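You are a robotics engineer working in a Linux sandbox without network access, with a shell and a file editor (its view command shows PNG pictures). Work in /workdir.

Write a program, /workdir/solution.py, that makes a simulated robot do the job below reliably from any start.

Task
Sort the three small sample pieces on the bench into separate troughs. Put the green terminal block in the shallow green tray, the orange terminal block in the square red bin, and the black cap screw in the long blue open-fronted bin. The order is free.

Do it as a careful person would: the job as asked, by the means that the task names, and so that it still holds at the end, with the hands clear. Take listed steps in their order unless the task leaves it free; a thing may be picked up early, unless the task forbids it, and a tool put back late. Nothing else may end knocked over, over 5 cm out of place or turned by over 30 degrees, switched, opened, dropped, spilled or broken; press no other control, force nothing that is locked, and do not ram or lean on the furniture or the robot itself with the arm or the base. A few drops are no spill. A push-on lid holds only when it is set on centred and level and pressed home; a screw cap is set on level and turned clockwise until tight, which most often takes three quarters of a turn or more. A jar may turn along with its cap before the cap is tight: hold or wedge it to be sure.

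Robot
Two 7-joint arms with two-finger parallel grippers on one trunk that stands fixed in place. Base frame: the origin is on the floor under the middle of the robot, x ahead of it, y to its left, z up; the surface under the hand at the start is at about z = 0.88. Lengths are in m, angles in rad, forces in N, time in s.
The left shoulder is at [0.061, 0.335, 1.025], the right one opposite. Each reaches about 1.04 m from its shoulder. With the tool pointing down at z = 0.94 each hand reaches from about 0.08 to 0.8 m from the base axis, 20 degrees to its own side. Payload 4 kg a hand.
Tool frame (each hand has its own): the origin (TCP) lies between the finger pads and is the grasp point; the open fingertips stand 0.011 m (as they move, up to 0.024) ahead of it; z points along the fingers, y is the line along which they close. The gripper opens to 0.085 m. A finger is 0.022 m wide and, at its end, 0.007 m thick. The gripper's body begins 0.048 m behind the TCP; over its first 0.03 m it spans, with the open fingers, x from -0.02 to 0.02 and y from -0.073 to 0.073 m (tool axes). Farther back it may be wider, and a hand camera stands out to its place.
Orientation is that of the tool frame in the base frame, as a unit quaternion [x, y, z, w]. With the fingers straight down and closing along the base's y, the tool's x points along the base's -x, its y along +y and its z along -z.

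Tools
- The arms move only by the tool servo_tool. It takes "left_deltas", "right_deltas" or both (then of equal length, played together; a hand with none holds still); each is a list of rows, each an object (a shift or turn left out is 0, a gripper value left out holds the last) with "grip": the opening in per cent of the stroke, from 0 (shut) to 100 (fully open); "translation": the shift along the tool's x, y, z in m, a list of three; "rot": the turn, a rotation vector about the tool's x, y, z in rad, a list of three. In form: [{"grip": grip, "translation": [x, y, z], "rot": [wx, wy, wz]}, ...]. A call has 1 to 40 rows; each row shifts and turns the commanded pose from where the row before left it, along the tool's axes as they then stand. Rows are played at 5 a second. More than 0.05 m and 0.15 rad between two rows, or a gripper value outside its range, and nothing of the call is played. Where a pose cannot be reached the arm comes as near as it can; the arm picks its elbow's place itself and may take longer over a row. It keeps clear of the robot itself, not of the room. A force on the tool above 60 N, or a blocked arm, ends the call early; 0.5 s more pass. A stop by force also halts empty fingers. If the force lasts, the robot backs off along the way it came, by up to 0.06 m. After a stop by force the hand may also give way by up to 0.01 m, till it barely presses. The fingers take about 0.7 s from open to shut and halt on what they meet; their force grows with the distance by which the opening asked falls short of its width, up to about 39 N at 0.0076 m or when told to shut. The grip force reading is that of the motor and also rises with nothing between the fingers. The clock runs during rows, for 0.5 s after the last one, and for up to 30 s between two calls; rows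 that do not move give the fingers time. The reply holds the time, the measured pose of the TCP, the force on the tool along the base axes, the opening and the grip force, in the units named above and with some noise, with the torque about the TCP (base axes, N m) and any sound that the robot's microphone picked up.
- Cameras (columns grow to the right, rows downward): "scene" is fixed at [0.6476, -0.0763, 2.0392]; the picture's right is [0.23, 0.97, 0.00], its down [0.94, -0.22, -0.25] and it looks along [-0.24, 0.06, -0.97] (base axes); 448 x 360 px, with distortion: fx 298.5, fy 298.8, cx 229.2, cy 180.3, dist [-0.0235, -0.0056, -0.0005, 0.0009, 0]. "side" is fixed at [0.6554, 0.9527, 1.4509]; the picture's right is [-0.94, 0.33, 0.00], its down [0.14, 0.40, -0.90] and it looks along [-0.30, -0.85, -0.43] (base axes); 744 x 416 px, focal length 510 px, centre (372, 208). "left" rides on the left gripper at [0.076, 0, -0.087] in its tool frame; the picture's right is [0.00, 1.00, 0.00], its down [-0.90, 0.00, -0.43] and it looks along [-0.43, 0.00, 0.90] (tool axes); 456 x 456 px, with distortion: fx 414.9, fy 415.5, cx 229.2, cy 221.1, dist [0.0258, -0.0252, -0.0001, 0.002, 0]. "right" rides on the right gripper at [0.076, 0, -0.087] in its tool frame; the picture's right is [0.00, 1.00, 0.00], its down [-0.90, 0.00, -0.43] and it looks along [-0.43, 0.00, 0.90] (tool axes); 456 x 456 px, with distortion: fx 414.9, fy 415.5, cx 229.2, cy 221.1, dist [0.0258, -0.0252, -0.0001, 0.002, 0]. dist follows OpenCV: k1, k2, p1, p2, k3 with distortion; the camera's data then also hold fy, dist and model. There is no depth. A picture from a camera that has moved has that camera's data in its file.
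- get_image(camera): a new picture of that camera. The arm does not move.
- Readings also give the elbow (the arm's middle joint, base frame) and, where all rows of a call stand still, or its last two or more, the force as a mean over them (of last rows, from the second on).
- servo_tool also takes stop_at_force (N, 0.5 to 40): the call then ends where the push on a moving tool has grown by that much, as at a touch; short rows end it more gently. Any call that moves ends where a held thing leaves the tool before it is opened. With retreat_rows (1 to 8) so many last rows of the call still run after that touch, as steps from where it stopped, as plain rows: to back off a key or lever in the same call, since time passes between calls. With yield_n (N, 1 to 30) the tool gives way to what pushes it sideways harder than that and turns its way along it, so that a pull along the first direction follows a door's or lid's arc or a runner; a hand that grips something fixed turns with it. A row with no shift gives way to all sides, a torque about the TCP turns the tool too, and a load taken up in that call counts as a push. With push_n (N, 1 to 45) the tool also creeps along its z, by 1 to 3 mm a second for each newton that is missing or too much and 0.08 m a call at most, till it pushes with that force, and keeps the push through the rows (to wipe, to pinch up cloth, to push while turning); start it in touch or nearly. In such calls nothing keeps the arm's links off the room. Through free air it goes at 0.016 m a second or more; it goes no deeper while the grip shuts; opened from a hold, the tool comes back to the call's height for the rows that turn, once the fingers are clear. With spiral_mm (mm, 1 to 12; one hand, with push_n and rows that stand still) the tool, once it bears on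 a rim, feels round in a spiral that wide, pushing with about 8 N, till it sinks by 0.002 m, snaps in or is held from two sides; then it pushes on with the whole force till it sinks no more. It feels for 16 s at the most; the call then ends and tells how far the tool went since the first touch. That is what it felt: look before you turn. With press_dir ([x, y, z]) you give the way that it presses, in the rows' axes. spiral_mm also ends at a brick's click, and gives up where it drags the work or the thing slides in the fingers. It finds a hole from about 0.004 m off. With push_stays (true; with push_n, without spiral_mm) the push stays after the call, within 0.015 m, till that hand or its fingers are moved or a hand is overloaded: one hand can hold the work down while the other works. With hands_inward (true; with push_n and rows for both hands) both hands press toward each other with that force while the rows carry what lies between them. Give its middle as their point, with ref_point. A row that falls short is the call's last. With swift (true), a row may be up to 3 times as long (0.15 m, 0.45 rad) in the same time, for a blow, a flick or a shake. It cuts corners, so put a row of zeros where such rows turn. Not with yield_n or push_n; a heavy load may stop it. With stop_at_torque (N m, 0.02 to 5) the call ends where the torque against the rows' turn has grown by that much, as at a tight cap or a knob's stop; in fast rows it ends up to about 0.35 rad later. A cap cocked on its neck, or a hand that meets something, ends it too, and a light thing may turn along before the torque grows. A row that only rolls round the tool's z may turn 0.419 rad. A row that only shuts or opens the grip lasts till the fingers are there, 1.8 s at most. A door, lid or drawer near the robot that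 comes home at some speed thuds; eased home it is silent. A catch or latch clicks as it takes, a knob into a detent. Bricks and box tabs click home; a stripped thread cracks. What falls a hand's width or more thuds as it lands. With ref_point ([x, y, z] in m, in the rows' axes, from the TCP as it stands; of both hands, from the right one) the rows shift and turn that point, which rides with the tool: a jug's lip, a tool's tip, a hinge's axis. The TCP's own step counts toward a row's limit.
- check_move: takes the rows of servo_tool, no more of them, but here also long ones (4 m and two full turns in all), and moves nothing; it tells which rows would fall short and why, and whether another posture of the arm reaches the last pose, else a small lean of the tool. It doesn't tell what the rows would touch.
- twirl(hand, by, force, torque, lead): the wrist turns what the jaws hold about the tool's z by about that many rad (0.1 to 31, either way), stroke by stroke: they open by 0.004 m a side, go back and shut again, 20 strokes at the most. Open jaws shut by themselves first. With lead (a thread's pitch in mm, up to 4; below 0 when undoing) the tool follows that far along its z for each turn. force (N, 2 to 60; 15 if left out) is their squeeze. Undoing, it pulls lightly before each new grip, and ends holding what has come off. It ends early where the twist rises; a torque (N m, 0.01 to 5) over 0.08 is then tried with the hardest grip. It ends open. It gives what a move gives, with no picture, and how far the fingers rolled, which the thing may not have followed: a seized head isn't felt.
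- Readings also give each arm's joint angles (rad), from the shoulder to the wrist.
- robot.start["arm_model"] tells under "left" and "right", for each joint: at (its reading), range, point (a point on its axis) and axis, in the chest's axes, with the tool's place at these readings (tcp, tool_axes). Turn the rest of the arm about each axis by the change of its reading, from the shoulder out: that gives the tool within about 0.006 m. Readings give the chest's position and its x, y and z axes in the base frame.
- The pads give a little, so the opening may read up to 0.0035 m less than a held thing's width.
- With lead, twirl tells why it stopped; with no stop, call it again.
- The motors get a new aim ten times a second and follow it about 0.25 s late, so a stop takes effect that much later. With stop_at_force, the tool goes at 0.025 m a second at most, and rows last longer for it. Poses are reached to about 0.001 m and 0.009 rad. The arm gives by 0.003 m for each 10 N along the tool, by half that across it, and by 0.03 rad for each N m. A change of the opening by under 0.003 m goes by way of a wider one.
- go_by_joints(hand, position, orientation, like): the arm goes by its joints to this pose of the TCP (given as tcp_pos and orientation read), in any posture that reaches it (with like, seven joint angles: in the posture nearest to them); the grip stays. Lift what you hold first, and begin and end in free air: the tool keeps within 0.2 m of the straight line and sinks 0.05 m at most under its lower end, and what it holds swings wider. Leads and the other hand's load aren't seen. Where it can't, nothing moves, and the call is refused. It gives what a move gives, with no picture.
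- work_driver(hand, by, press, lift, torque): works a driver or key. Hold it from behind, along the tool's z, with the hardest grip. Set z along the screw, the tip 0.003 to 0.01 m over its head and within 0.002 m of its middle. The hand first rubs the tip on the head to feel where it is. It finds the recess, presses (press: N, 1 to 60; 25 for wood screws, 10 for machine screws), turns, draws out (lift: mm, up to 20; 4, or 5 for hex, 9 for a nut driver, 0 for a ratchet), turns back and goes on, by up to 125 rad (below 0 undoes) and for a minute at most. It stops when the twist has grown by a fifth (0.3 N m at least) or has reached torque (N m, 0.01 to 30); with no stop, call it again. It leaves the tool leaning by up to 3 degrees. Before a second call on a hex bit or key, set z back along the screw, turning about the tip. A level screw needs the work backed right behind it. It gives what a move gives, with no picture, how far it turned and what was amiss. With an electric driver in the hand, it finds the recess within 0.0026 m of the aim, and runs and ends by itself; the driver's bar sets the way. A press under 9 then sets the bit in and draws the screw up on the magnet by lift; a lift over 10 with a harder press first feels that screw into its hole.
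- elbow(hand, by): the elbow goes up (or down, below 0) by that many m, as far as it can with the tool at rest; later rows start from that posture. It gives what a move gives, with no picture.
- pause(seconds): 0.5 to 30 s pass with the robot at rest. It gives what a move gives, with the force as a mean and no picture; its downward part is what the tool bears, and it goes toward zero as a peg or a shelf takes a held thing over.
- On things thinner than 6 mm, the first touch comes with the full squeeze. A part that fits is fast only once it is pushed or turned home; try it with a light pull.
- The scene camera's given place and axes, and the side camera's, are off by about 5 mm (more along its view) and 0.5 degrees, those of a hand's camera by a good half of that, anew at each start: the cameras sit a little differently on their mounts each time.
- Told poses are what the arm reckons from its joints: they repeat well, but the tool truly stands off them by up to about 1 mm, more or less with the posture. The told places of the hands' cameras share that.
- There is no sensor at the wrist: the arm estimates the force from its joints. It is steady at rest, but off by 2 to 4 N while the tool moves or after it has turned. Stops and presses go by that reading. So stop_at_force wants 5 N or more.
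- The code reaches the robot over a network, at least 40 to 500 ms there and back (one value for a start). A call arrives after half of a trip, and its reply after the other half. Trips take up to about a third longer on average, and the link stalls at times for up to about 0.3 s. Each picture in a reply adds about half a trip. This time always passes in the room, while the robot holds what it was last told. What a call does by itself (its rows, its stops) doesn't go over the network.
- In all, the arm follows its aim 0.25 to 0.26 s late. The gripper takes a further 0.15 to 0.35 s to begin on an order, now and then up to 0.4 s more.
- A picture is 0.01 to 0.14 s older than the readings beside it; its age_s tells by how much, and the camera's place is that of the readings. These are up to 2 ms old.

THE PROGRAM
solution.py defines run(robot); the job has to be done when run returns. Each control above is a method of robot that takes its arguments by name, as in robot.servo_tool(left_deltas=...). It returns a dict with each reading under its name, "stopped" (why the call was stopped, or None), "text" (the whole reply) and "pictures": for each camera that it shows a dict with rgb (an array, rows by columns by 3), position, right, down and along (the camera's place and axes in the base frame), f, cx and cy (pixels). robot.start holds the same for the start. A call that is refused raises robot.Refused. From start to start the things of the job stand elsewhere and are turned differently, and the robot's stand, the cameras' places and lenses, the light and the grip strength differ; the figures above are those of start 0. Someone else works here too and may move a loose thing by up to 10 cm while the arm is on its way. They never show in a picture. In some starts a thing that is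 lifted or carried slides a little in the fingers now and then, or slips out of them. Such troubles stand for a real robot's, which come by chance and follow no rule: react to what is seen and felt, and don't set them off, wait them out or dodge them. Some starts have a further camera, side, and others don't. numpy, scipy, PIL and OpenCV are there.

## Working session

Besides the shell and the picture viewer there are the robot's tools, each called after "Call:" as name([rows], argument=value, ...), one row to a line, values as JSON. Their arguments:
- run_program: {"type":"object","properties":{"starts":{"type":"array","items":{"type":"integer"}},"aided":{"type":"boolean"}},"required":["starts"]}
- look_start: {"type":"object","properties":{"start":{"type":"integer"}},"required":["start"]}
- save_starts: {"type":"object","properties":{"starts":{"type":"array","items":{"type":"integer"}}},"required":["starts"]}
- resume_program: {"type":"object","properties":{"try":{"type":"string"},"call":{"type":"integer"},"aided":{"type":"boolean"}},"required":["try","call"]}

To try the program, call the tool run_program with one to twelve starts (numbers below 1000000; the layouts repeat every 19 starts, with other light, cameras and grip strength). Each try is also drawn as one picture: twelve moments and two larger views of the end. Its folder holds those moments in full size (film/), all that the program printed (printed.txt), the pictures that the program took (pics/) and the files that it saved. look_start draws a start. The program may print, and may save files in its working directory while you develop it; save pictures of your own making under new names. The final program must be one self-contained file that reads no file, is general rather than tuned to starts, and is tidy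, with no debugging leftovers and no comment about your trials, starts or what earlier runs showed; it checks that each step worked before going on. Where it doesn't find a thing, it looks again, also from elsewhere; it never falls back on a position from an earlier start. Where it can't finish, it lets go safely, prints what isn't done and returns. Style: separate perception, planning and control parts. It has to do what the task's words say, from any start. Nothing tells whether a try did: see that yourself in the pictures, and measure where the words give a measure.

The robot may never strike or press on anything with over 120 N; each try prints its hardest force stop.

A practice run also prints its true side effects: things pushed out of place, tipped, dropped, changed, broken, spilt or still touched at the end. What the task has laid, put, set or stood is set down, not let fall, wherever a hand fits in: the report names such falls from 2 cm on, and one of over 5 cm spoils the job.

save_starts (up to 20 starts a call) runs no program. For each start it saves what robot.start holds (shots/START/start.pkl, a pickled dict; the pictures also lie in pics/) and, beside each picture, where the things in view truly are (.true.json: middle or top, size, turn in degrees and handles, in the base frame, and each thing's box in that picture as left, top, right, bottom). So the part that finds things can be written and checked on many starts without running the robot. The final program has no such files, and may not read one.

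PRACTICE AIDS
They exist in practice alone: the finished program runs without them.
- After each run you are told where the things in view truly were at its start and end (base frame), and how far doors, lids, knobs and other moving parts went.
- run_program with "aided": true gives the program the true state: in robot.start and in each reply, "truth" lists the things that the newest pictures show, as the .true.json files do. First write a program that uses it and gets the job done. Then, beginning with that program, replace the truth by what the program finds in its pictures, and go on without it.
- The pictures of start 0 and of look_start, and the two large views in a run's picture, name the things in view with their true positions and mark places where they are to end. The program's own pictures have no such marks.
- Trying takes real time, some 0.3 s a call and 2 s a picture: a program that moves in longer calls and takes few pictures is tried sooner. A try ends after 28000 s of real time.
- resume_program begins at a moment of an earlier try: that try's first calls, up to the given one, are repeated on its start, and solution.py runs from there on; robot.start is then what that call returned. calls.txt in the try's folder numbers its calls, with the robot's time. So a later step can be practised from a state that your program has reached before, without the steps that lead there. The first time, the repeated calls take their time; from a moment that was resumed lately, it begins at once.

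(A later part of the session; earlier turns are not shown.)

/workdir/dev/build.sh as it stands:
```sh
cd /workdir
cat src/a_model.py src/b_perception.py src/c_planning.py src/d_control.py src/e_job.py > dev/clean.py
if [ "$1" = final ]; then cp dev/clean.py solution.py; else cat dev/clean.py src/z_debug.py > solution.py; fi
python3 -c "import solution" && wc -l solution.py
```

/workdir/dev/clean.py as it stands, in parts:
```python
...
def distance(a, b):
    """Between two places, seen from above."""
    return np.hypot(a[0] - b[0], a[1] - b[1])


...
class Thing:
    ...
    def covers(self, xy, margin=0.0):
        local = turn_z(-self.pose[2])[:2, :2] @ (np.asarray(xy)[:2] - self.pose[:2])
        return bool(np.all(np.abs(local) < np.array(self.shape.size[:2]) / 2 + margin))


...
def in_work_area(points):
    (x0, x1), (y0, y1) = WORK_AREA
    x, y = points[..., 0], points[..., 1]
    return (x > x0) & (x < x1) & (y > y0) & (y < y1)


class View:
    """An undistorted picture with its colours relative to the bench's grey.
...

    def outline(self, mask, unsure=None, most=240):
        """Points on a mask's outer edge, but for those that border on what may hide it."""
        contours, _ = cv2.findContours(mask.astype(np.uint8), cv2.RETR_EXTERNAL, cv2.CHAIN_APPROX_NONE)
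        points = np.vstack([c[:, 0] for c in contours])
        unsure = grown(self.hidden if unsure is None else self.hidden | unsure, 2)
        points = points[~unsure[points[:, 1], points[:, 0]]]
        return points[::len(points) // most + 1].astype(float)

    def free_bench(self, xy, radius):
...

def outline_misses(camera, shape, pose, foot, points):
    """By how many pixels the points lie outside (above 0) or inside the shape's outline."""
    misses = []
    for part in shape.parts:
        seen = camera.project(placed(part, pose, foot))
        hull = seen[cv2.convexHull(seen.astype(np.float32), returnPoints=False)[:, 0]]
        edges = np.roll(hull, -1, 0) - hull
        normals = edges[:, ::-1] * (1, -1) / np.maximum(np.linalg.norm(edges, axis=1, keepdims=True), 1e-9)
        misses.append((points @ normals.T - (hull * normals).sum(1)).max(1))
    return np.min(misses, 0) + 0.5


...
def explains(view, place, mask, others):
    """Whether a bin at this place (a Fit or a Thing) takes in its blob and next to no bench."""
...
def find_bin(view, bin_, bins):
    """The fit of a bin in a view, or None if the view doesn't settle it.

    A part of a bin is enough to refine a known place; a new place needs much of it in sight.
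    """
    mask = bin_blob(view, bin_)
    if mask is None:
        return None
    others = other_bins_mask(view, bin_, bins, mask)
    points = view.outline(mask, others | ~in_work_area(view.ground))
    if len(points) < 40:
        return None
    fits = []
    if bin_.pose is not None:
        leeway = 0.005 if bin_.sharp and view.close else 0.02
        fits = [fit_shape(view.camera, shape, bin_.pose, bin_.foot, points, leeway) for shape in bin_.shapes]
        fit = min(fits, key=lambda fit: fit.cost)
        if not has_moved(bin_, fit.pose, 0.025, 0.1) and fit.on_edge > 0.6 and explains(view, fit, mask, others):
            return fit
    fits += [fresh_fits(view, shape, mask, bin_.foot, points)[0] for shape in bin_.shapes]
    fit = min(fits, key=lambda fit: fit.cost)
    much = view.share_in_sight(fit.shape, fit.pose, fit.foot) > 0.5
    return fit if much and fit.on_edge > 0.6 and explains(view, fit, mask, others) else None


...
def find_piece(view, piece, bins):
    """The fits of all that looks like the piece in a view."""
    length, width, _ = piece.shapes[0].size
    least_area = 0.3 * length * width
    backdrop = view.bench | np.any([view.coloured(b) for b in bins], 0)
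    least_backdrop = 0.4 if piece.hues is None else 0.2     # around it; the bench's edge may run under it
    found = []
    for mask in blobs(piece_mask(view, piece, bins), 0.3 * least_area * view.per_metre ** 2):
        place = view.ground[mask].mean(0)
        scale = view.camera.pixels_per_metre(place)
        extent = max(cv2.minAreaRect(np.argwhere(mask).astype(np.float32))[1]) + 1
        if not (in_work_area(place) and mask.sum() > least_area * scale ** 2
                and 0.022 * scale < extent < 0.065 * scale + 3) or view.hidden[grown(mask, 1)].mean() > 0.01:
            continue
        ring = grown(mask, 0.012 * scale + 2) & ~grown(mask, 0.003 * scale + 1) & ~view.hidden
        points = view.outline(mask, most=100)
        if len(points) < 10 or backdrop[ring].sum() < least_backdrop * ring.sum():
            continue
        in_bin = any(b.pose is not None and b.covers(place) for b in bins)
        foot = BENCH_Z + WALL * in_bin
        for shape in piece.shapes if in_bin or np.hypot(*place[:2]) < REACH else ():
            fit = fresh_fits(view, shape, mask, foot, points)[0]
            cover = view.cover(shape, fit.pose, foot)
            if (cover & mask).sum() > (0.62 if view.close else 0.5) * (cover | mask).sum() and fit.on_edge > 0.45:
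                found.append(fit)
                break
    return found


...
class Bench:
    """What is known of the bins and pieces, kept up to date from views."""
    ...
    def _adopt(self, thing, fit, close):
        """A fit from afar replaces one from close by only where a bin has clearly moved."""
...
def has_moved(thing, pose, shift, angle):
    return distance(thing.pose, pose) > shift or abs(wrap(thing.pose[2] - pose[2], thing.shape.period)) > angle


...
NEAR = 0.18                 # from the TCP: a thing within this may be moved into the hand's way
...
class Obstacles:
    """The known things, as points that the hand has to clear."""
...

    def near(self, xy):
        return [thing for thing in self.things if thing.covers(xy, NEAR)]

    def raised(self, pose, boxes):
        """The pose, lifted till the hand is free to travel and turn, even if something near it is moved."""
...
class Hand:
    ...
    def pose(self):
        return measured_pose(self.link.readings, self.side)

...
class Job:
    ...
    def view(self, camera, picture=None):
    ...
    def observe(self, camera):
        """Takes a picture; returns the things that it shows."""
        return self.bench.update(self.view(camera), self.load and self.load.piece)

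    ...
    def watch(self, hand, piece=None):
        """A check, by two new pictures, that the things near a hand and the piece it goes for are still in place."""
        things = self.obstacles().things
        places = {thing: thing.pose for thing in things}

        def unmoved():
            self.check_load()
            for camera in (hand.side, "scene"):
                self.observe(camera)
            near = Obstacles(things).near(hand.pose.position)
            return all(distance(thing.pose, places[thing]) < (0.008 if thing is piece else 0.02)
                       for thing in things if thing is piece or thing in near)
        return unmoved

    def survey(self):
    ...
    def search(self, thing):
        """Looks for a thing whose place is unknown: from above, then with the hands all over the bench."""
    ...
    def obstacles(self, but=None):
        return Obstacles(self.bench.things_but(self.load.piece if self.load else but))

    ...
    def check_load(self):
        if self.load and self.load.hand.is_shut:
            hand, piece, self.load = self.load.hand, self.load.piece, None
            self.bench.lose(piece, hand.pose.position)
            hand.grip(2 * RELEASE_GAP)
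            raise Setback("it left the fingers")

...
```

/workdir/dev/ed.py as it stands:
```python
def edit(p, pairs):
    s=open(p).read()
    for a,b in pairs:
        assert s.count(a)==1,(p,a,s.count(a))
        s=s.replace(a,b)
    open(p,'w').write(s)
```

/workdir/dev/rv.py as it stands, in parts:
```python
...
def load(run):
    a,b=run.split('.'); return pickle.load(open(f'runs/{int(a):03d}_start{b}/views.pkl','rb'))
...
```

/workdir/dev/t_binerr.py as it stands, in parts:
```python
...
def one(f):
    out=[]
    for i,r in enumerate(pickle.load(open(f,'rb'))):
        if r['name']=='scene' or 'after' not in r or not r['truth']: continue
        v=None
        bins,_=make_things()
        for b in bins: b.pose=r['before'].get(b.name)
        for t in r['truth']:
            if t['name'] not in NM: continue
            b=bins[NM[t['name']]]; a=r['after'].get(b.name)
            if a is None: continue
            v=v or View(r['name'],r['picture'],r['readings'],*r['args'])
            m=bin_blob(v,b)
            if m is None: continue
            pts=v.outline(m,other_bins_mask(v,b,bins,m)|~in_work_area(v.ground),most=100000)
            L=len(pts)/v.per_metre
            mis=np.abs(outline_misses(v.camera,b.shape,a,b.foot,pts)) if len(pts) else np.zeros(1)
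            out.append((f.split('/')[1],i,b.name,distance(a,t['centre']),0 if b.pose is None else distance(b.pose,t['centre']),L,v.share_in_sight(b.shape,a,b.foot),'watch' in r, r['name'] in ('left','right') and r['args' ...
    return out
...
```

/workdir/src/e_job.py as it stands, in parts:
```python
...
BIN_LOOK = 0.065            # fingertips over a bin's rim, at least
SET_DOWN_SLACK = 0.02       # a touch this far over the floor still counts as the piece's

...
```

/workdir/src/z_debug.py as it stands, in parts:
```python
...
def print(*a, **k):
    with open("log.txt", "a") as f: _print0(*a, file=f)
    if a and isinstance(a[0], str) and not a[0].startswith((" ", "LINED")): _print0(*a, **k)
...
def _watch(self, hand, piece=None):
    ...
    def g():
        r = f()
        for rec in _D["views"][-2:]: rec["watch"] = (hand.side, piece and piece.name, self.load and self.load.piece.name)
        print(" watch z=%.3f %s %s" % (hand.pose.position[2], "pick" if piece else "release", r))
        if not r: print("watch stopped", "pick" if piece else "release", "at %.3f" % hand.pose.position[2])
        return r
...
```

```bash
cd /workdir && python3 - <<'E'
import sys; sys.path.insert(0,'/workdir/dev')
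from ed import edit
edit('/workdir/src/b_perception.py', [
('    def outline(self, mask, unsure=None, most=240):','    def outline(self, mask, unsure=None):'),
('''        points = points[~unsure[points[:, 1], points[:, 0]]]
        return points[::len(points) // most + 1].astype(float)
''','''        return points[~unsure[points[:, 1], points[:, 0]]].astype(float)
'''),
('''def outline_misses(''','''def thinned(points, most):
    return points[::len(points) // most + 1]


def outline_misses('''),
('''    points = view.outline(mask, others | ~in_work_area(view.ground))
    if len(points) < 40:
        return None
    fits = []
''','''    edge = view.outline(mask, others | ~in_work_area(view.ground))
    if len(edge) < 40:
        return None
    points, scant = thinned(edge, 240), len(edge) < 0.2 * view.per_metre
    fits = []
'''),
('''        if not has_moved(bin_, fit.pose, 0.025, 0.1) and fit.on_edge > 0.6 and explains(view, fit, mask, others):
            return fit
''','''        near = not has_moved(bin_, fit.pose, 0.008 if scant and bin_.sharp else 0.025, 0.1)
        if near and fit.on_edge > 0.6 and explains(view, fit, mask, others):
            return fit
    if scant:
        return None
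'''),
('points = view.outline(mask, most=100)','points = thinned(view.outline(mask), 100)'),
])
edit('/workdir/src/e_job.py', [
('''        """A check, by two new pictures, that the things near a hand and the piece it goes for are still in place."""
        things = self.obstacles().things
        places = {thing: thing.pose for thing in things}

        def unmoved():
            self.check_load()
            for camera in (hand.side, "scene"):
                self.observe(camera)
            near = Obstacles(things).near(hand.pose.position)
            return all(distance(thing.pose, places[thing]) < (0.008 if thing is piece else 0.02)
                       for thing in things if thing is piece or thing in near)
        return unmoved
''','''        """A check, by new pictures, that the things near a hand and the piece that it goes for stay in place."""
        places = {thing: thing.pose for thing in self.obstacles().things}

        def unmoved():
            self.check_load()
            for camera in (hand.side, "scene") if piece else ("scene",):
                self.observe(camera)
            return all(distance(thing.pose, place) < (0.008 if thing is piece else 0.02)
                       for thing, place in places.items() if thing is piece or thing.covers(hand.pose.position, NEAR))
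        return unmoved
'''),
])
edit('/workdir/src/c_planning.py', [
('''    def near(self, xy):
        return [thing for thing in self.things if thing.covers(xy, NEAR)]

''','')])
edit('/workdir/src/z_debug.py', [('_D["views"][-2:]','_D["views"][-2 if piece else -1:]')])
E
sed -i 's/,most=100000//' dev/t_binerr.py; sh dev/build.sh; awk 'length>120' dev/clean.py
cat > dev/t_refit.py <<'E'
# replay the logged views through Bench.update with the present code; compare bin errors and finds with the log
import sys,pickle,glob; sys.path.insert(0,'dev')
from clean import *
from multiprocessing import Pool
NM={'green pass tray':0,'red reject bin':1,'screw bin':2}
def one(f):
    out=[]; B=Bench()
    for i,r in enumerate(pickle.load(open(f,'rb'))):
        if 'after' not in r or not r['truth']: continue
        v=View(r['name'],r['picture'],r['readings'],*r['args'])
        seen=set()
        for b in B.bins:
            fit=find_bin(v,b,B.bins)
            if fit is not None: seen.add(b); B._adopt(b,fit,v.close)
        for t in r['truth']:
            if t['name'] not in NM: continue
            b=B.bins[NM[t['name']]]; a=r['after'].get(b.name)
            out.append((f.split('/')[1],i,r['name'],b.name,b in seen,a is not None,np.nan if b.pose is None else distance(b.pose,t['centre']),np.nan if a is None else distance(a,t['centre'])))
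    return out
if __name__=='__main__':
    fs=sorted(sum([glob.glob(f'runs/{k}_start*/views.pkl') for k in sys.argv[1:]],[]))
    R=sum(Pool(2).map(one,fs),[])
    for cam in (True,False):
        S=[r for r in R if (r[2]=='scene')==cam]
        print('scene' if cam else 'hand',len(S),'new seen',sum(r[4] for r in S),'old seen',sum(r[5] for r in S),
          'new',np.nanpercentile([1000*r[6] for r in S if r[4]],[50,90,99,100]).round(1),'old',np.nanpercentile([1000*r[7] for r in S],[50,90,99,100]).round(1))
    for r in R:
        if r[6]>0.013 and (r[4] or r[2]=='scene'): print(r[:6],np.round(r[6:],3))
E
time python3 dev/t_refit.py 012 017 026
```

```text
1632 solution.py
scene 1329 new seen 1323 old seen 1326 new [ 3.3  8.3 16.1 22.3] old [ 3.4  8.3 17.1 25. ]
hand 2841 new seen 809 old seen 831 new [ 2.7  6.   9.7 14.5] old [ 2.7  6.1 13.9 25. ]
('012_start201', 23, 'right', 'red bin', True, True) [0.014 0.014]
('012_start201', 24, 'scene', 'red bin', True, True) [0.014 0.014]
('012_start206', 0, 'scene', 'green tray', True, True) [0.018 0.018]
('012_start206', 0, 'scene', 'red bin', True, True) [0.018 0.018]
('012_start206', 0, 'scene', 'blue bin', True, True) [0.018 0.018]
('012_start208', 0, 'scene', 'blue bin', True, True) [0.015 0.015]
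('012_start210', 0, 'scene', 'green tray', True, True) [0.015 0.015]
('012_start210', 0, 'scene', 'red bin', True, True) [0.017 0.017]
('017_start224', 0, 'scene', 'green tray', True, True) [0.022 0.022]
('017_start224', 0, 'scene', 'red bin', True, True) [0.021 0.021]
('017_start224', 0, 'scene', 'blue bin', True, True) [0.019 0.019]
('017_start224', 9, 'scene', 'blue bin', True, True) [0.016 0.016]
('017_start224', 17, 'scene', 'blue bin', True, True) [0.016 0.016]
('017_start224', 21, 'scene', 'blue bin', True, True) [0.016 0.016]
('017_start229', 0, 'scene', 'green tray', True, True) [0.013 0.013]
('017_start231', 0, 'scene', 'green tray', True, True) [0.014 0.014]
('017_start231', 0, 'scene', 'red bin', True, True) [0.015 0.015]
('017_start232', 0, 'scene', 'green tray', True, True) [0.014 0.014]
('017_start232', 0, 'scene', 'blue bin', True, True) [0.016 0.016]
('017_start235', 0, 'scene', 'green tray', True, True) [0.014 0.014]
('026_start302', 0, 'scene', 'green tray', True, True) [0.019 0.019]
('026_start302', 0, 'scene', 'red bin', True, True) [0.02 0.02]
('026_start302', 0, 'scene', 'blue bin', True, True) [0.017 0.017]
('026_start307', 0, 'scene', 'blue bin', True, True) [0.015 0.015]
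real	0m56.285s
user	1m48.330s
sys	0m2.378s
```

Call:
resume_program(try="020_start1003", call=0, aided=true)

```text
refused: call: 1 to 87 in that try
```

```bash
cd /workdir && sh dev/build.sh && cat >> solution.py <<'E'
_run1 = run
def run(robot):
    robot.start["pictures"] = {c: robot.get_image(camera=c)["pictures"][c] for c in ("scene", "left", "right")}
    _run1(robot)
E
```

```text
1632 solution.py
```

Call:
resume_program(try="020_start1003", call=1, aided=true)

```text
start 1003: the program ran to its end; ended at 209 s after 128 calls; force stops 0; side effects: none; picture: runs/027_start1003/film.png
truly, at the start (base frame, m): terminal block middle [0.571, 0.18, 0.893], turned 128.0 degrees; green pass tray middle [0.532, 0.012, 0.902], turned 169.0 degrees; terminal block middle [0.428, -0.145, 0.893], turned 38.0 degrees; red reject bin middle [0.57, -0.225, 0.92], turned -90.0 degrees; cap screw middle [0.374, 0.232, 0.886], turned 27.0 degrees; screw bin middle [0.558, 0.36, 0.942], turned 127.0 degrees
truly, at the end (base frame, m): terminal block middle [0.532, 0.01, 0.897], turned 80.0 degrees; green pass tray middle [0.532, 0.012, 0.902], turned 169.0 degrees; terminal block middle [0.566, -0.223, 0.897], turned 0.0 degrees; red reject bin middle [0.57, -0.225, 0.92], turned -90.0 degrees; cap screw middle [0.636, 0.359, 0.89], turned 37.0 degrees; screw bin middle [0.61, 0.34, 0.942], turned 127.0 degrees
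truly, parts that move: parts scale tare button slides from 0 (shut) to 2 (open) mm: -0 at the start, -0 to -0 on the way, -0 at the end; zero button slides from 0 (shut) to 4 (open) mm: -0 at the start, -0 to -0 on the way, -0 at the end; top drawer slides from 0 (shut) to 420 (open) mm: 0 at the start, 0 to 0 on the way, 0 at the end; middle drawer slides from 0 (shut) to 420 (open) mm: 0 at the start, 0 to 0 on the way, 0 at the end; station button slides from 0 (shut) to 4 (open) mm: -0 at the start, -0 to -0 on the way, -0 at the end
green terminal block is in the green tray
orange terminal block is in the red bin
black cap screw is in the blue bin
cpu 16 s
```

```bash
cd /workdir && sed -n 1,32p runs/027_start1003/log.txt | cut -c1-170; python3 - <<'E'
import sys,pickle; sys.path.insert(0,'dev')
from clean import *
V=pickle.load(open('runs/027_start1003/views.pkl','rb'))
for i,r in enumerate(V[:18]):
    print(i,r['name'],r['readings']['left_tcp_pos'],[t['centre'][:2] for t in r['truth'] if t['name']=='screw bin'], r['after'].get('blue bin'))
E
```

```text
   v0 #0 scene grB[-0.2 3.1 0.0] reB[0.4 6.4 0.3] blB[-2.9 2.9 0.2] gr[-1.3 3.5 0.3] or[1.3 3.9 -2.4] bl[0.7 2.4 2.3]
   v1 #0 left 
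   v2 #0 right grB[0.5 9.8 -0.0] reB[-1.2 7.3 -0.3] or[-2.1 6.1 -0.5]
   v3 #3 scene grB[0.5 9.8 -0.0] reB[-1.2 7.3 -0.3] blB[-2.9 2.7 0.1] gr[-1.3 3.7 0.5] or[-2.1 6.1 -0.5] bl[0.6 2.4 2.9]
     #4 t=14.2 straighten left [ 0.05 -0.19  0.61  1.58  0.11  1.72  2.17] -> [-0.66 -0.13  0.07  1.57  0.    1.71  2.34] [0.2504, 0.4998, 1.1754] None
   v4 #7 left blB[1.0 9.4 -0.6] gr[0.6 3.0 1.5]
   v5 #9 left blB[-7.2 4.5 -0.2] gr[-3.0 1.2 -0.7]
   v6 #11 left grB[-5.2 -4.9 -0.3] blB[-4.3 -0.4 -0.9] gr[-1.1 -2.5 -0.1]
   v7 #13 left grB[5.1 -4.2 -0.6] blB[0.1 -0.8 -0.3] gr[3.4 -0.9 -0.6]
 calibrated left [ 2.3 -2.1  0. ]
   v8 #15 left grB[2.5 -5.2 -1.0] gr[0.0 0.9 -0.7]
   v9 #16 scene grB[2.5 -5.2 -1.0] reB[-1.2 7.3 -0.3] blB[-3.2 2.3 1.0] or[-2.1 6.1 -0.5]
LINED UP green terminal block left open 45 askew 0 off 0 lean 0.36 clear 15.8 cost 1.48
   v10 #18 left gr[-0.1 -0.8 -0.7]
   v11 #19 scene reB[-1.2 7.3 -0.3] blB[-4.9 1.0 0.9] or[-2.1 6.1 -0.5] bl[0.6 2.6 2.2]
 watch z=1.058 pick True
   v12 #21 left gr[-0.0 0.1 -0.8]
   v13 #22 scene reB[-1.2 7.3 -0.3] blB[-4.8 1.1 1.0] or[-2.1 6.1 -0.5] bl[0.8 2.2 2.0]
 watch z=1.009 pick True
   v14 #24 left gr[-0.0 0.6 -1.1]
   v15 #25 scene grB[2.5 -5.2 -1.0] reB[-1.2 7.3 -0.3] blB[-5.0 1.1 0.8] or[-2.1 6.1 -0.5] bl[0.7 2.0 1.8]
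 watch z=0.961 pick True
 descend #27 left to [0.571 0.175 0.915] lean 0.36: height -1.2 mm; lateral [-0.2 -0.4] [-0.4, 1.9, 0.1] [0.5 0.7 0.  1.3 0.3 1.3 0.3]
 grip #28 0.000 -> 0.0291
   v16 #31 left grB[0.1 1.7 -0.5]
   v17 #34 scene grB[0.1 1.7 -0.5] reB[-1.2 7.3 -0.3] blB[-4.3 1.6 0.7] bl[0.6 2.5 3.0]
 watch z=1.012 release True
   v18 #36 scene grB[0.1 1.7 -0.5] reB[-1.2 7.3 -0.3] blB[-4.3 1.8 0.7] bl[0.7 2.4 2.3]
 watch z=0.967 release True
     #37 t=69.2 left stop: stopped in row 11 (left hand): the force on the tool changed by as much as was asked; the commanded pose now l [0.5321, 0.0141, 0.9261] [-2.2, 
 descend #37 left to [0.532 0.014 0.911] lean 0.00: height 15.5 mm; lateral [-0.   0.4] [-2.2, 1.9, 0.2] [ 0.4  0.7 -0.3  1.2  0.2  1.2  1. ]
 grip #38 0.036 -> 0.0359
0 scene [0.2503, 0.5002, 1.1753] [[0.558, 0.36]] [0.55507114 0.36287375 0.64880992]
1 left [0.2503, 0.5002, 1.1753] [[0.558, 0.36]] None
2 right [0.2503, 0.5002, 1.1753] [[0.558, 0.36]] None
3 scene [0.2506, 0.4999, 1.1752] [[0.558, 0.36]] [0.5550571  0.36269813 0.64804521]
4 left [0.5692, 0.1833, 1.0795] [[0.558, 0.36]] [0.55900983 0.36943638 0.6351772 ]
5 left [0.5695, 0.1837, 1.08] [[0.558, 0.36]] [0.55076339 0.36451036 0.64261734]
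6 left [0.5697, 0.184, 1.08] [[0.558, 0.36]] [0.55365101 0.35957819 0.63021738]
7 left [0.5694, 0.1839, 1.0796] [[0.558, 0.36]] [0.55807597 0.35915682 0.64022482]
8 left [0.5741, 0.1792, 1.0555] [[0.61, 0.34]] None
9 scene [0.5741, 0.1792, 1.0555] [[0.61, 0.34]] [0.60676006 0.34226848 0.66329747]
10 left [0.5708, 0.1744, 1.0578] [[0.61, 0.34]] None
11 scene [0.5708, 0.1744, 1.0578] [[0.61, 0.34]] [0.60508844 0.34101085 0.66163989]
12 left [0.5705, 0.1751, 1.0093] [[0.61, 0.34]] None
13 scene [0.5705, 0.1751, 1.0093] [[0.61, 0.34]] [0.60520906 0.341107   0.66239528]
14 left [0.571, 0.1748, 0.9611] [[0.61, 0.34]] None
15 scene [0.571, 0.1748, 0.9611] [[0.61, 0.34]] [0.60503696 0.341105   0.66016372]
16 left [0.5342, 0.0064, 1.0735] [[0.61, 0.34]] None
17 scene [0.5322, 0.0142, 1.0125] [[0.61, 0.34]] [0.6056537  0.34161734 0.6578457 ]
```

```bash
cd /workdir && python3 - <<'E'
import glob,re,numpy as np
H=[]
for f in sorted(glob.glob('runs/0[12][0-9]_start*/log.txt')):
    L=open(f).read().split('\n')
    last=None
    for i,l in enumerate(L):
        if l.startswith('LINED'): last=l
        m=re.search(r'descend .*height (-?[\d.]+) mm',l)
        if m and i+1<len(L):
            g=re.search(r'grip #\d+ ([\d.]+)',L[i+1])
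            if g and float(g.group(1))==0: continue
            H.append((float(m.group(1)),f.split('/')[1],last,L[i+1][:60]))
h=np.array([x[0] for x in H]); print(len(h),np.percentile(h,[50,90,95,99]))
for x in sorted(H,reverse=True)[:22]: print(x)
E
python3 dev/rv.py 27.1003:14 27.1003:16 2>&1 | tail -1
```

```text
258 [ 0.     6.13   9.79  77.494]
(116.3, '026_start300', 'LINED UP green terminal block left open 45 askew 0 off 0 lean 0.00 clear 23.7 cost 0.04', 'green terminal block: something was moved or met on the way ')
(116.0, '026_start305', 'LINED UP green terminal block right open 45 askew 0 off 0 lean 0.00 clear 43.7 cost 0.21', 'green terminal block: something was moved or met on the way ')
(103.6, '026_start308', 'LINED UP orange terminal block right open 45 askew 0 off 0 lean 0.00 clear 42.3 cost 0.16', '   v17 #35 right reB[0.2 -1.1 0.1]')
(57.8, '026_start303', 'LINED UP orange terminal block right open 45 askew 0 off 0 lean 0.00 clear 38.7 cost 0.04', 'orange terminal block: something was moved or met on the way')
(44.4, '026_start306', 'LINED UP black cap screw left open 31 askew 0 off 5 lean 0.00 clear 75.9 cost 1.18', ' grip #107 0.008 -> 0.0079')
(15.9, '014_start207', None, ' grip #69 0.048 -> 0.0476')
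(15.5, '027_start1003', 'LINED UP green terminal block left open 45 askew 0 off 0 lean 0.36 clear 15.8 cost 1.48', ' grip #38 0.036 -> 0.0359')
(15.5, '015_start219', 'LINED UP green terminal block left open 45 askew 0 off 9 lean 0.42 clear 14.7 cost 2.26', ' grip #153 0.034 -> 0.0340')
(14.1, '013_start208', None, ' grip #84 0.035 -> 0.0347')
(13.8, '013_start207', None, ' grip #91 0.035 -> 0.0352')
(12.0, '011_start126', 'LINED UP orange terminal block right open 45 askew -0 off 0 lean 0.00 clear 42.5 cost 0.03', ' grip #58 0.035 -> 0.0353')
(11.1, '013_start207', None, ' grip #76 0.036 -> 0.0360')
(10.3, '013_start207', None, ' grip #138 0.048 -> 0.0476')
(9.7, '013_start207', None, ' grip #107 0.035 -> 0.0348')
(9.4, '010_start110', "LINED UP orange terminal block (True, 'right', 0.027, 0.035, 0.0133, 1.68)", ' grip #78 0.035 -> 0.0353')
(9.0, '013_start207', None, ' grip #123 0.035 -> 0.0348')
(8.3, '015_start214', 'LINED UP green terminal block left open 45 askew 0 off 9 lean 0.19 clear 15.0 cost 1.39', ' grip #131 0.036 -> 0.0360')
(8.0, '013_start207', None, ' grip #154 0.046 -> 0.0464')
(7.6, '016_start220', 'LINED UP orange terminal block right open 34 askew 0 off 0 lean 0.23 clear 12.5 cost 1.27', ' grip #68 0.036 -> 0.0361')
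(7.3, '016_start220', 'LINED UP green terminal block right open 45 askew 0 off 0 lean 0.00 clear 50.7 cost 0.19', ' grip #48 0.035 -> 0.0348')
(6.6, '015_start215', 'LINED UP orange terminal block right open 45 askew 0 off 0 lean 0.00 clear 30.0 cost 0.01', ' grip #68 0.035 -> 0.0348')
(6.6, '013_start207', None, ' grip #45 0.035 -> 0.0348')
```

View /workdir/view/a.png

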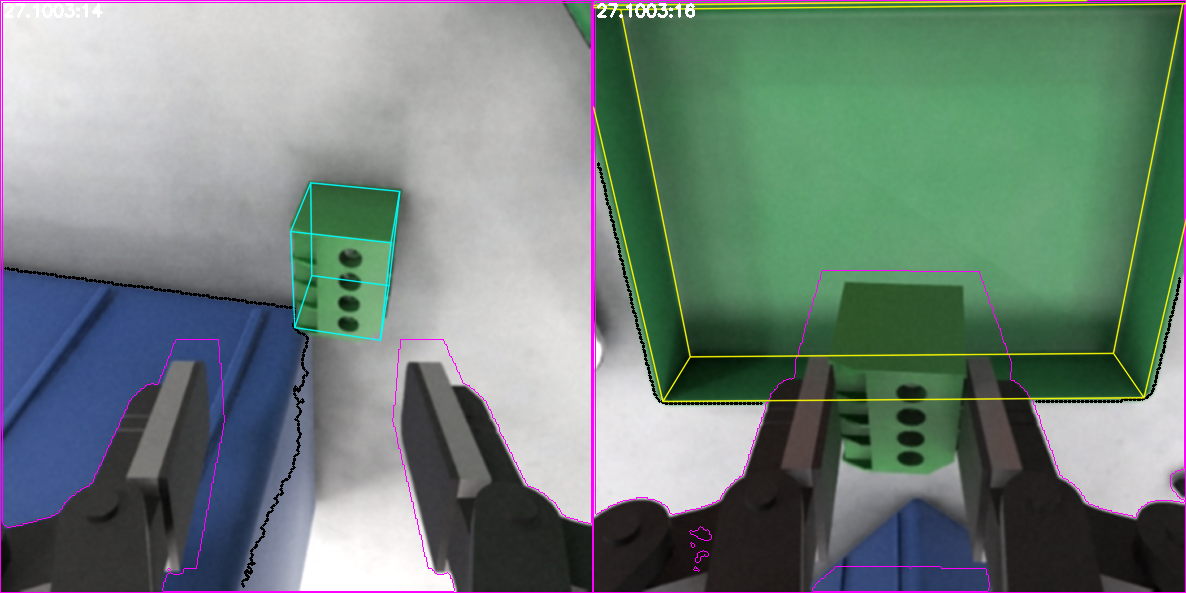

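```bash
cd /workdir && sed -i 's/^SET_DOWN_SLACK = 0.02       #/SET_DOWN_SLACK = 0.024      #/' src/e_job.py && grep -n SET_DOWN_SLACK src/e_job.py && sh dev/build.sh
```

```text
15:SET_DOWN_SLACK = 0.024      # a touch this far over the floor still counts as the piece's
380:        landed = height < SET_DOWN_SLACK
1632 solution.py
```

Call:
run_program(starts=[310,311,312,313,314,315,316,317,318], aided=true)

```text
start 310: the program ran to its end; ended at 213 s after 134 calls; force stops 0; side effects: none; picture: runs/028_start310/film.png
truly, at the start (base frame, m): terminal block middle [0.35, 0.2, 0.893], turned 175.0 degrees; green pass tray middle [0.546, -0.003, 0.902], turned 5.0 degrees; terminal block middle [0.462, -0.303, 0.893], turned -158.0 degrees; red reject bin middle [0.636, -0.343, 0.92], turned -97.0 degrees; cap screw middle [0.373, -0.012, 0.886], turned -93.0 degrees; screw bin middle [0.741, 0.263, 0.942], turned 172.0 degrees
truly, at the end (base frame, m): terminal block middle [0.546, -0.003, 0.897], turned -176.0 degrees; green pass tray middle [0.546, -0.003, 0.902], turned 5.0 degrees; terminal block middle [0.638, -0.343, 0.897], turned 173.0 degrees; red reject bin middle [0.636, -0.343, 0.92], turned -97.0 degrees; cap screw middle [0.735, 0.232, 0.89], turned -100.0 degrees; screw bin middle [0.741, 0.263, 0.942], turned 172.0 degrees
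truly, parts that move: parts scale tare button slides from 0 (shut) to 2 (open) mm: -0 at the start, -0 to -0 on the way, -0 at the end; top drawer slides from 0 (shut) to 420 (open) mm: 0 at the start, 0 to 0 on the way, 0 at the end; middle drawer slides from 0 (shut) to 420 (open) mm: 0 at the start, 0 to 0 on the way, 0 at the end; zero button slides from 0 (shut) to 4 (open) mm: -0 at the start, -0 to -0 on the way, -0 at the end; home button slides from 0 (shut) to 4 (open) mm: -0 at the start, -0 to -0 on the way, -0 at the end; shuttle button slides from 0 (shut) to 4 (open) mm: -0 at the start, -0 to -0 on the way, -0 at the end; index button slides from 0 (shut) to 4 (open) mm: -0 at the start, -0 to -0 on the way, -0 at the end; station button slides from 0 (shut) to 4 (open) mm: -0 at the start, -0 to -0 on the way, -0 at the end
orange terminal block: the fingers shut to 0.000 m, which isn't its width
green terminal block is in the green tray
orange terminal block is in the red bin
black cap screw is in the blue bin
cpu 15 s

start 311: the program ran to its end; ended at 193 s after 112 calls; force stops 0; side effects: none; picture: runs/028_start311/film.png
truly, at the start (base frame, m): terminal block middle [0.4, 0.257, 0.893], turned 77.0 degrees; green pass tray middle [0.616, -0.076, 0.902], turned -177.0 degrees; terminal block middle [0.348, -0.061, 0.893], turned -114.0 degrees; red reject bin middle [0.45, -0.325, 0.92], turned -176.0 degrees; cap screw middle [0.394, -0.101, 0.886], turned 101.0 degrees; screw bin middle [0.722, 0.221, 0.942], turned 129.0 degrees
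truly, at the end (base frame, m): terminal block middle [0.617, -0.075, 0.897], turned 94.0 degrees; green pass tray middle [0.616, -0.076, 0.902], turned -177.0 degrees; terminal block middle [0.451, -0.324, 0.897], turned -176.0 degrees; red reject bin middle [0.45, -0.325, 0.92], turned -176.0 degrees; cap screw middle [0.648, 0.171, 0.89], turned 46.0 degrees; screw bin middle [0.722, 0.221, 0.942], turned 129.0 degrees
truly, parts that move: parts scale tare button slides from 0 (shut) to 2 (open) mm: -0 at the start, -0 to -0 on the way, -0 at the end; home button slides from 0 (shut) to 4 (open) mm: -0 at the start, -0 to -0 on the way, -0 at the end; zero button slides from 0 (shut) to 4 (open) mm: -0 at the start, -0 to -0 on the way, -0 at the end; shuttle button slides from 0 (shut) to 4 (open) mm: -0 at the start, -0 to -0 on the way, -0 at the end; top drawer slides from 0 (shut) to 420 (open) mm: 0 at the start, 0 to 0 on the way, 0 at the end; index button slides from 0 (shut) to 4 (open) mm: -0 at the start, -0 to -0 on the way, -0 at the end; emergency stop slides from 0 (shut) to 9 (open) mm: 0 at the start, 0 to 0 on the way, 0 at the end; middle drawer slides from 0 (shut) to 420 (open) mm: 0 at the start, 0 to 0 on the way, 0 at the end
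black cap screw: it left the fingers
green terminal block is in the green tray
orange terminal block is in the red bin
black cap screw is in the blue bin
cpu 14 s

start 312: the program ran to its end; ended at 307 s after 177 calls; force stops 0; side effects: none; picture: runs/028_start312/film.png
truly, at the start (base frame, m): terminal block middle [0.473, 0.22, 0.893], turned -94.0 degrees; green pass tray middle [0.681, 0.056, 0.902], turned -79.0 degrees; terminal block middle [0.448, -0.12, 0.893], turned -40.0 degrees; red reject bin middle [0.697, -0.258, 0.92], turned -3.0 degrees; cap screw middle [0.559, -0.191, 0.886], turned -68.0 degrees; screw bin middle [0.645, 0.353, 0.942], turned -4.0 degrees
truly, at the end (base frame, m): terminal block middle [0.661, 0.053, 0.897], turned -79.0 degrees; green pass tray middle [0.681, 0.056, 0.902], turned -79.0 degrees; terminal block middle [0.697, -0.259, 0.897], turned -92.0 degrees; red reject bin middle [0.697, -0.258, 0.92], turned -3.0 degrees; cap screw middle [0.642, 0.328, 0.889], turned 87.0 degrees; screw bin middle [0.645, 0.353, 0.942], turned -4.0 degrees
truly, parts that move: top drawer slides from 0 (shut) to 420 (open) mm: 0 at the start, 0 to 0 on the way, 0 at the end; parts scale tare button slides from 0 (shut) to 2 (open) mm: -0 at the start, -0 to -0 on the way, -0 at the end; zero button slides from 0 (shut) to 4 (open) mm: -0 at the start, -0 to -0 on the way, -0 at the end; home button slides from 0 (shut) to 4 (open) mm: -0 at the start, -0 to -0 on the way, -0 at the end; shuttle button slides from 0 (shut) to 4 (open) mm: -0 at the start, -0 to -0 on the way, -0 at the end; index button slides from 0 (shut) to 4 (open) mm: -0 at the start, -0 to -0 on the way, -0 at the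 end; emergency stop slides from 0 (shut) to 9 (open) mm: 0 at the start, 0 to 0 on the way, 0 at the end; station button slides from 0 (shut) to 4 (open) mm: -0 at the start, -0 to -0 on the way, -0 at the end
orange terminal block: the fingers shut to 0.000 m, which isn't its width
black cap screw: it left the fingers
green terminal block is in the green tray
orange terminal block is in the red bin
black cap screw is in the blue bin
cpu 20 s

start 313: the program ran to its end; ended at 227 s after 148 calls; force stops 0; side effects: none; picture: runs/028_start313/film.png
truly, at the start (base frame, m): terminal block middle [0.337, -0.01, 0.893], turned -54.0 degrees; green pass tray middle [0.606, 0.021, 0.902], turned 128.0 degrees; terminal block middle [0.307, 0.071, 0.893], turned -178.0 degrees; red reject bin middle [0.598, -0.258, 0.92], turned -174.0 degrees; cap screw middle [0.4, -0.196, 0.886], turned -169.0 degrees; screw bin middle [0.53, 0.494, 0.942], turned 4.0 degrees
truly, at the end (base frame, m): terminal block middle [0.606, 0.02, 0.897], turned -52.0 degrees; green pass tray middle [0.606, 0.021, 0.902], turned 128.0 degrees; terminal block middle [0.598, -0.259, 0.897], turned 95.0 degrees; red reject bin middle [0.598, -0.258, 0.92], turned -174.0 degrees; cap screw middle [0.528, 0.461, 0.889], turned -89.0 degrees; screw bin middle [0.53, 0.494, 0.942], turned 4.0 degrees
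truly, parts that move: top drawer slides from 0 (shut) to 420 (open) mm: 0 at the start, 0 to 0 on the way, 0 at the end; middle drawer slides from 0 (shut) to 420 (open) mm: 0 at the start, 0 to 0 on the way, 0 at the end; parts scale tare button slides from 0 (shut) to 2 (open) mm: -0 at the start, -0 to -0 on the way, -0 at the end; zero button slides from 0 (shut) to 4 (open) mm: -0 at the start, -0 to -0 on the way, -0 at the end; home button slides from 0 (shut) to 4 (open) mm: -0 at the start, -0 to -0 on the way, -0 at the end; shuttle button slides from 0 (shut) to 4 (open) mm: -0 at the start, -0 to -0 on the way, -0 at the end; index button slides from 0 (shut) to 4 (open) mm: -0 at the start, -0 to -0 on the way, -0 at the end; test fixture clamp turns from 90 (shut) to 0 (open) degrees: 0 at the start, 0 to 0 on the way, 0 at the end
green terminal block: the fingers shut to 0.000 m, which isn't its width
green terminal block is in the green tray
orange terminal block is in the red bin
black cap screw is in the blue bin
cpu 15 s

start 314: the program ran to its end; ended at 197 s after 122 calls; force stops 0; side effects: none; picture: runs/028_start314/film.png
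truly, at the start (base frame, m): terminal block middle [0.412, 0.274, 0.893], turned -32.0 degrees; green pass tray middle [0.6, 0.04, 0.902], turned 4.0 degrees; terminal block middle [0.586, -0.14, 0.893], turned 126.0 degrees; red reject bin middle [0.57, -0.317, 0.92], turned -95.0 degrees; cap screw middle [0.339, 0.032, 0.886], turned 50.0 degrees; screw bin middle [0.689, 0.336, 0.942], turned -24.0 degrees
truly, at the end (base frame, m): terminal block middle [0.601, 0.041, 0.897], turned -86.0 degrees; green pass tray middle [0.6, 0.04, 0.902], turned 4.0 degrees; terminal block middle [0.57, -0.317, 0.897], turned 85.0 degrees; red reject bin middle [0.57, -0.317, 0.92], turned -95.0 degrees; cap screw middle [0.689, 0.332, 0.889], turned 66.0 degrees; screw bin middle [0.689, 0.336, 0.942], turned -24.0 degrees
truly, parts that move: test fixture clamp turns from 90 (shut) to 0 (open) degrees: 0 at the start, 0 to 0 on the way, 0 at the end; zero button slides from 0 (shut) to 4 (open) mm: -0 at the start, -0 to -0 on the way, -0 at the end; parts scale tare button slides from 0 (shut) to 2 (open) mm: -0 at the start, -0 to -0 on the way, -0 at the end; home button slides from 0 (shut) to 4 (open) mm: -0 at the start, -0 to -0 on the way, -0 at the end; shuttle button slides from 0 (shut) to 4 (open) mm: -0 at the start, -0 to -0 on the way, -0 at the end; index button slides from 0 (shut) to 4 (open) mm: -0 at the start, -0 to -0 on the way, -0 at the end; emergency stop slides from 0 (shut) to 9 (open) mm: 0 at the start, 0 to 0 on the way, 0 at the end; station button slides from 0 (shut) to 4 (open) mm: -0 at the start, -0 to -0 on the way, -0 at the end
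green terminal block is in the green tray
orange terminal block is in the red bin
black cap screw is in the blue bin
cpu 14 s

start 315: the program ran to its end; ended at 207 s after 128 calls; force stops 0; side effects: none; picture: runs/028_start315/film.png
truly, at the start (base frame, m): terminal block middle [0.456, -0.012, 0.893], turned -88.0 degrees; green pass tray middle [0.73, -0.07, 0.902], turned -90.0 degrees; terminal block middle [0.594, -0.182, 0.893], turned 118.0 degrees; red reject bin middle [0.641, -0.35, 0.92], turned 147.0 degrees; cap screw middle [0.558, -0.078, 0.886], turned 112.0 degrees; screw bin middle [0.537, 0.236, 0.942], turned 7.0 degrees
truly, at the end (base frame, m): terminal block middle [0.71, -0.098, 0.897], turned -90.0 degrees; green pass tray middle [0.73, -0.07, 0.902], turned -90.0 degrees; terminal block middle [0.643, -0.35, 0.897], turned 57.0 degrees; red reject bin middle [0.641, -0.35, 0.92], turned 147.0 degrees; cap screw middle [0.54, 0.268, 0.89], turned 91.0 degrees; screw bin middle [0.537, 0.236, 0.942], turned 7.0 degrees
truly, parts that move: top drawer slides from 0 (shut) to 420 (open) mm: 0 at the start, 0 to 0 on the way, 0 at the end; middle drawer slides from 0 (shut) to 420 (open) mm: 0 at the start, 0 to 0 on the way, 0 at the end; parts scale tare button slides from 0 (shut) to 2 (open) mm: -0 at the start, -0 to -0 on the way, -0 at the end; zero button slides from 0 (shut) to 4 (open) mm: -0 at the start, -0 to -0 on the way, -0 at the end; home button slides from 0 (shut) to 4 (open) mm: -0 at the start, -0 to -0 on the way, -0 at the end; shuttle button slides from 0 (shut) to 4 (open) mm: -0 at the start, -0 to -0 on the way, -0 at the end; emergency stop slides from 0 (shut) to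 9 (open) mm: 0 at the start, 0 to 0 on the way, 0 at the end; index button slides from 0 (shut) to 4 (open) mm: -0 at the start, -0 to -0 on the way, -0 at the end
green terminal block is in the green tray
orange terminal block is in the red bin
black cap screw is in the blue bin
cpu 17 s

start 316: the program ran to its end; ended at 241 s after 125 calls; force stops 0; side effects: none; picture: runs/028_start316/film.png
truly, at the start (base frame, m): terminal block middle [0.45, 0.149, 0.893], turned 77.0 degrees; green pass tray middle [0.628, 0.03, 0.902], turned -90.0 degrees; terminal block middle [0.4, -0.239, 0.893], turned -150.0 degrees; red reject bin middle [0.539, -0.277, 0.92], turned 93.0 degrees; cap screw middle [0.355, 0.262, 0.886], turned -165.0 degrees; screw bin middle [0.44, 0.469, 0.942], turned 86.0 degrees
truly, at the end (base frame, m): terminal block middle [0.628, 0.03, 0.897], turned 90.0 degrees; green pass tray middle [0.628, 0.03, 0.902], turned -90.0 degrees; terminal block middle [0.541, -0.278, 0.897], turned -177.0 degrees; red reject bin middle [0.539, -0.277, 0.92], turned 93.0 degrees; cap screw middle [0.407, 0.467, 0.889], turned 179.0 degrees; screw bin middle [0.44, 0.469, 0.942], turned 86.0 degrees
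truly, parts that move: zero button slides from 0 (shut) to 4 (open) mm: -0 at the start, -0 to -0 on the way, -0 at the end; home button slides from 0 (shut) to 4 (open) mm: -0 at the start, -0 to -0 on the way, -0 at the end; parts scale tare button slides from 0 (shut) to 2 (open) mm: -0 at the start, -0 to -0 on the way, -0 at the end; shuttle button slides from 0 (shut) to 4 (open) mm: -0 at the start, -0 to -0 on the way, -0 at the end; top drawer slides from 0 (shut) to 420 (open) mm: 0 at the start, 0 to 0 on the way, 0 at the end; index button slides from 0 (shut) to 4 (open) mm: -0 at the start, -0 to -0 on the way, -0 at the end; emergency stop slides from 0 (shut) to 9 (open) mm: 0 at the start, 0 to 0 on the way, 0 at the end; station button slides from 0 (shut) to 4 (open) mm: -0 at the start, -0 to -0 on the way, -0 at the end
green terminal block is in the green tray
orange terminal block is in the red bin
black cap screw is in the blue bin
cpu 14 s

start 317: the program ran to its end; ended at 248 s after 150 calls; force stops 0; side effects: none; picture: runs/028_start317/film.png
truly, at the start (base frame, m): terminal block middle [0.397, 0.125, 0.893], turned 104.0 degrees; green pass tray middle [0.629, -0.02, 0.902], turned -90.0 degrees; terminal block middle [0.359, -0.115, 0.893], turned 28.0 degrees; red reject bin middle [0.512, -0.307, 0.92], turned 39.0 degrees; cap screw middle [0.5, 0.082, 0.886], turned -77.0 degrees; screw bin middle [0.523, 0.31, 0.942], turned 136.0 degrees
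truly, at the end (base frame, m): terminal block middle [0.629, -0.02, 0.897], turned 90.0 degrees; green pass tray middle [0.629, -0.02, 0.902], turned -90.0 degrees; terminal block middle [0.512, -0.306, 0.897], turned 40.0 degrees; red reject bin middle [0.512, -0.307, 0.92], turned 39.0 degrees; cap screw middle [0.538, 0.325, 0.889], turned -134.0 degrees; screw bin middle [0.524, 0.31, 0.942], turned 136.0 degrees
truly, parts that move: top drawer slides from 0 (shut) to 420 (open) mm: 0 at the start, 0 to 0 on the way, 0 at the end; parts scale tare button slides from 0 (shut) to 2 (open) mm: -0 at the start, -0 to -0 on the way, -0 at the end; zero button slides from 0 (shut) to 4 (open) mm: -0 at the start, -0 to -0 on the way, -0 at the end; home button slides from 0 (shut) to 4 (open) mm: -0 at the start, -0 to -0 on the way, -0 at the end; shuttle button slides from 0 (shut) to 4 (open) mm: -0 at the start, -0 to -0 on the way, -0 at the end; emergency stop slides from 0 (shut) to 9 (open) mm: 0 at the start, 0 to 0 on the way, 0 at the end; index button slides from 0 (shut) to 4 (open) mm: -0 at the start, -0 to -0 on the way, -0 at the end; station button slides from 0 (shut) to 4 (open) mm: -0 at the start, -0 to -0 on the way, -0 at the end
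watch stopped pick at 0.942
black cap screw: something was moved or met on the way down
green terminal block is in the green tray
orange terminal block is in the red bin
black cap screw is in the blue bin
cpu 18 s

start 318: the program ran to its end; ended at 201 s after 127 calls; force stops 0; side effects: none; picture: runs/028_start318/film.png
truly, at the start (base frame, m): terminal block middle [0.395, 0.255, 0.893], turned -26.0 degrees; green pass tray middle [0.612, -0.059, 0.902], turned 15.0 degrees; terminal block middle [0.404, -0.333, 0.893], turned 124.0 degrees; red reject bin middle [0.557, -0.334, 0.92], turned 163.0 degrees; cap screw middle [0.438, 0.138, 0.886], turned -25.0 degrees; screw bin middle [0.674, 0.292, 0.942], turned -95.0 degrees
truly, at the end (base frame, m): terminal block middle [0.611, -0.059, 0.897], turned -74.0 degrees; green pass tray middle [0.612, -0.059, 0.902], turned 15.0 degrees; terminal block middle [0.556, -0.335, 0.897], turned 72.0 degrees; red reject bin middle [0.557, -0.334, 0.92], turned 163.0 degrees; cap screw middle [0.651, 0.295, 0.89], turned -5.0 degrees; screw bin middle [0.674, 0.292, 0.942], turned -95.0 degrees
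truly, parts that move: zero button slides from 0 (shut) to 4 (open) mm: -0 at the start, -0 to -0 on the way, -0 at the end; top drawer slides from 0 (shut) to 420 (open) mm: 0 at the start, 0 to 0 on the way, 0 at the end; home button slides from 0 (shut) to 4 (open) mm: -0 at the start, -0 to -0 on the way, -0 at the end; shuttle button slides from 0 (shut) to 4 (open) mm: -0 at the start, -0 to -0 on the way, -0 at the end; index button slides from 0 (shut) to 4 (open) mm: -0 at the start, -0 to -0 on the way, -0 at the end; middle drawer slides from 0 (shut) to 420 (open) mm: 0 at the start, 0 to 0 on the way, 0 at the end; degreaser spray bottle trigger turns from 0 (shut) to 20 (open) degrees: -0 at the start, -0 to -0 on the way, -0 at the end; test fixture clamp turns from 90 (shut) to 0 (open) degrees: 0 at the start, 0 to 0 on the way, 0 at the end
green terminal block is in the green tray
orange terminal block is in the red bin
black cap screw is in the blue bin
cpu 14 s
```

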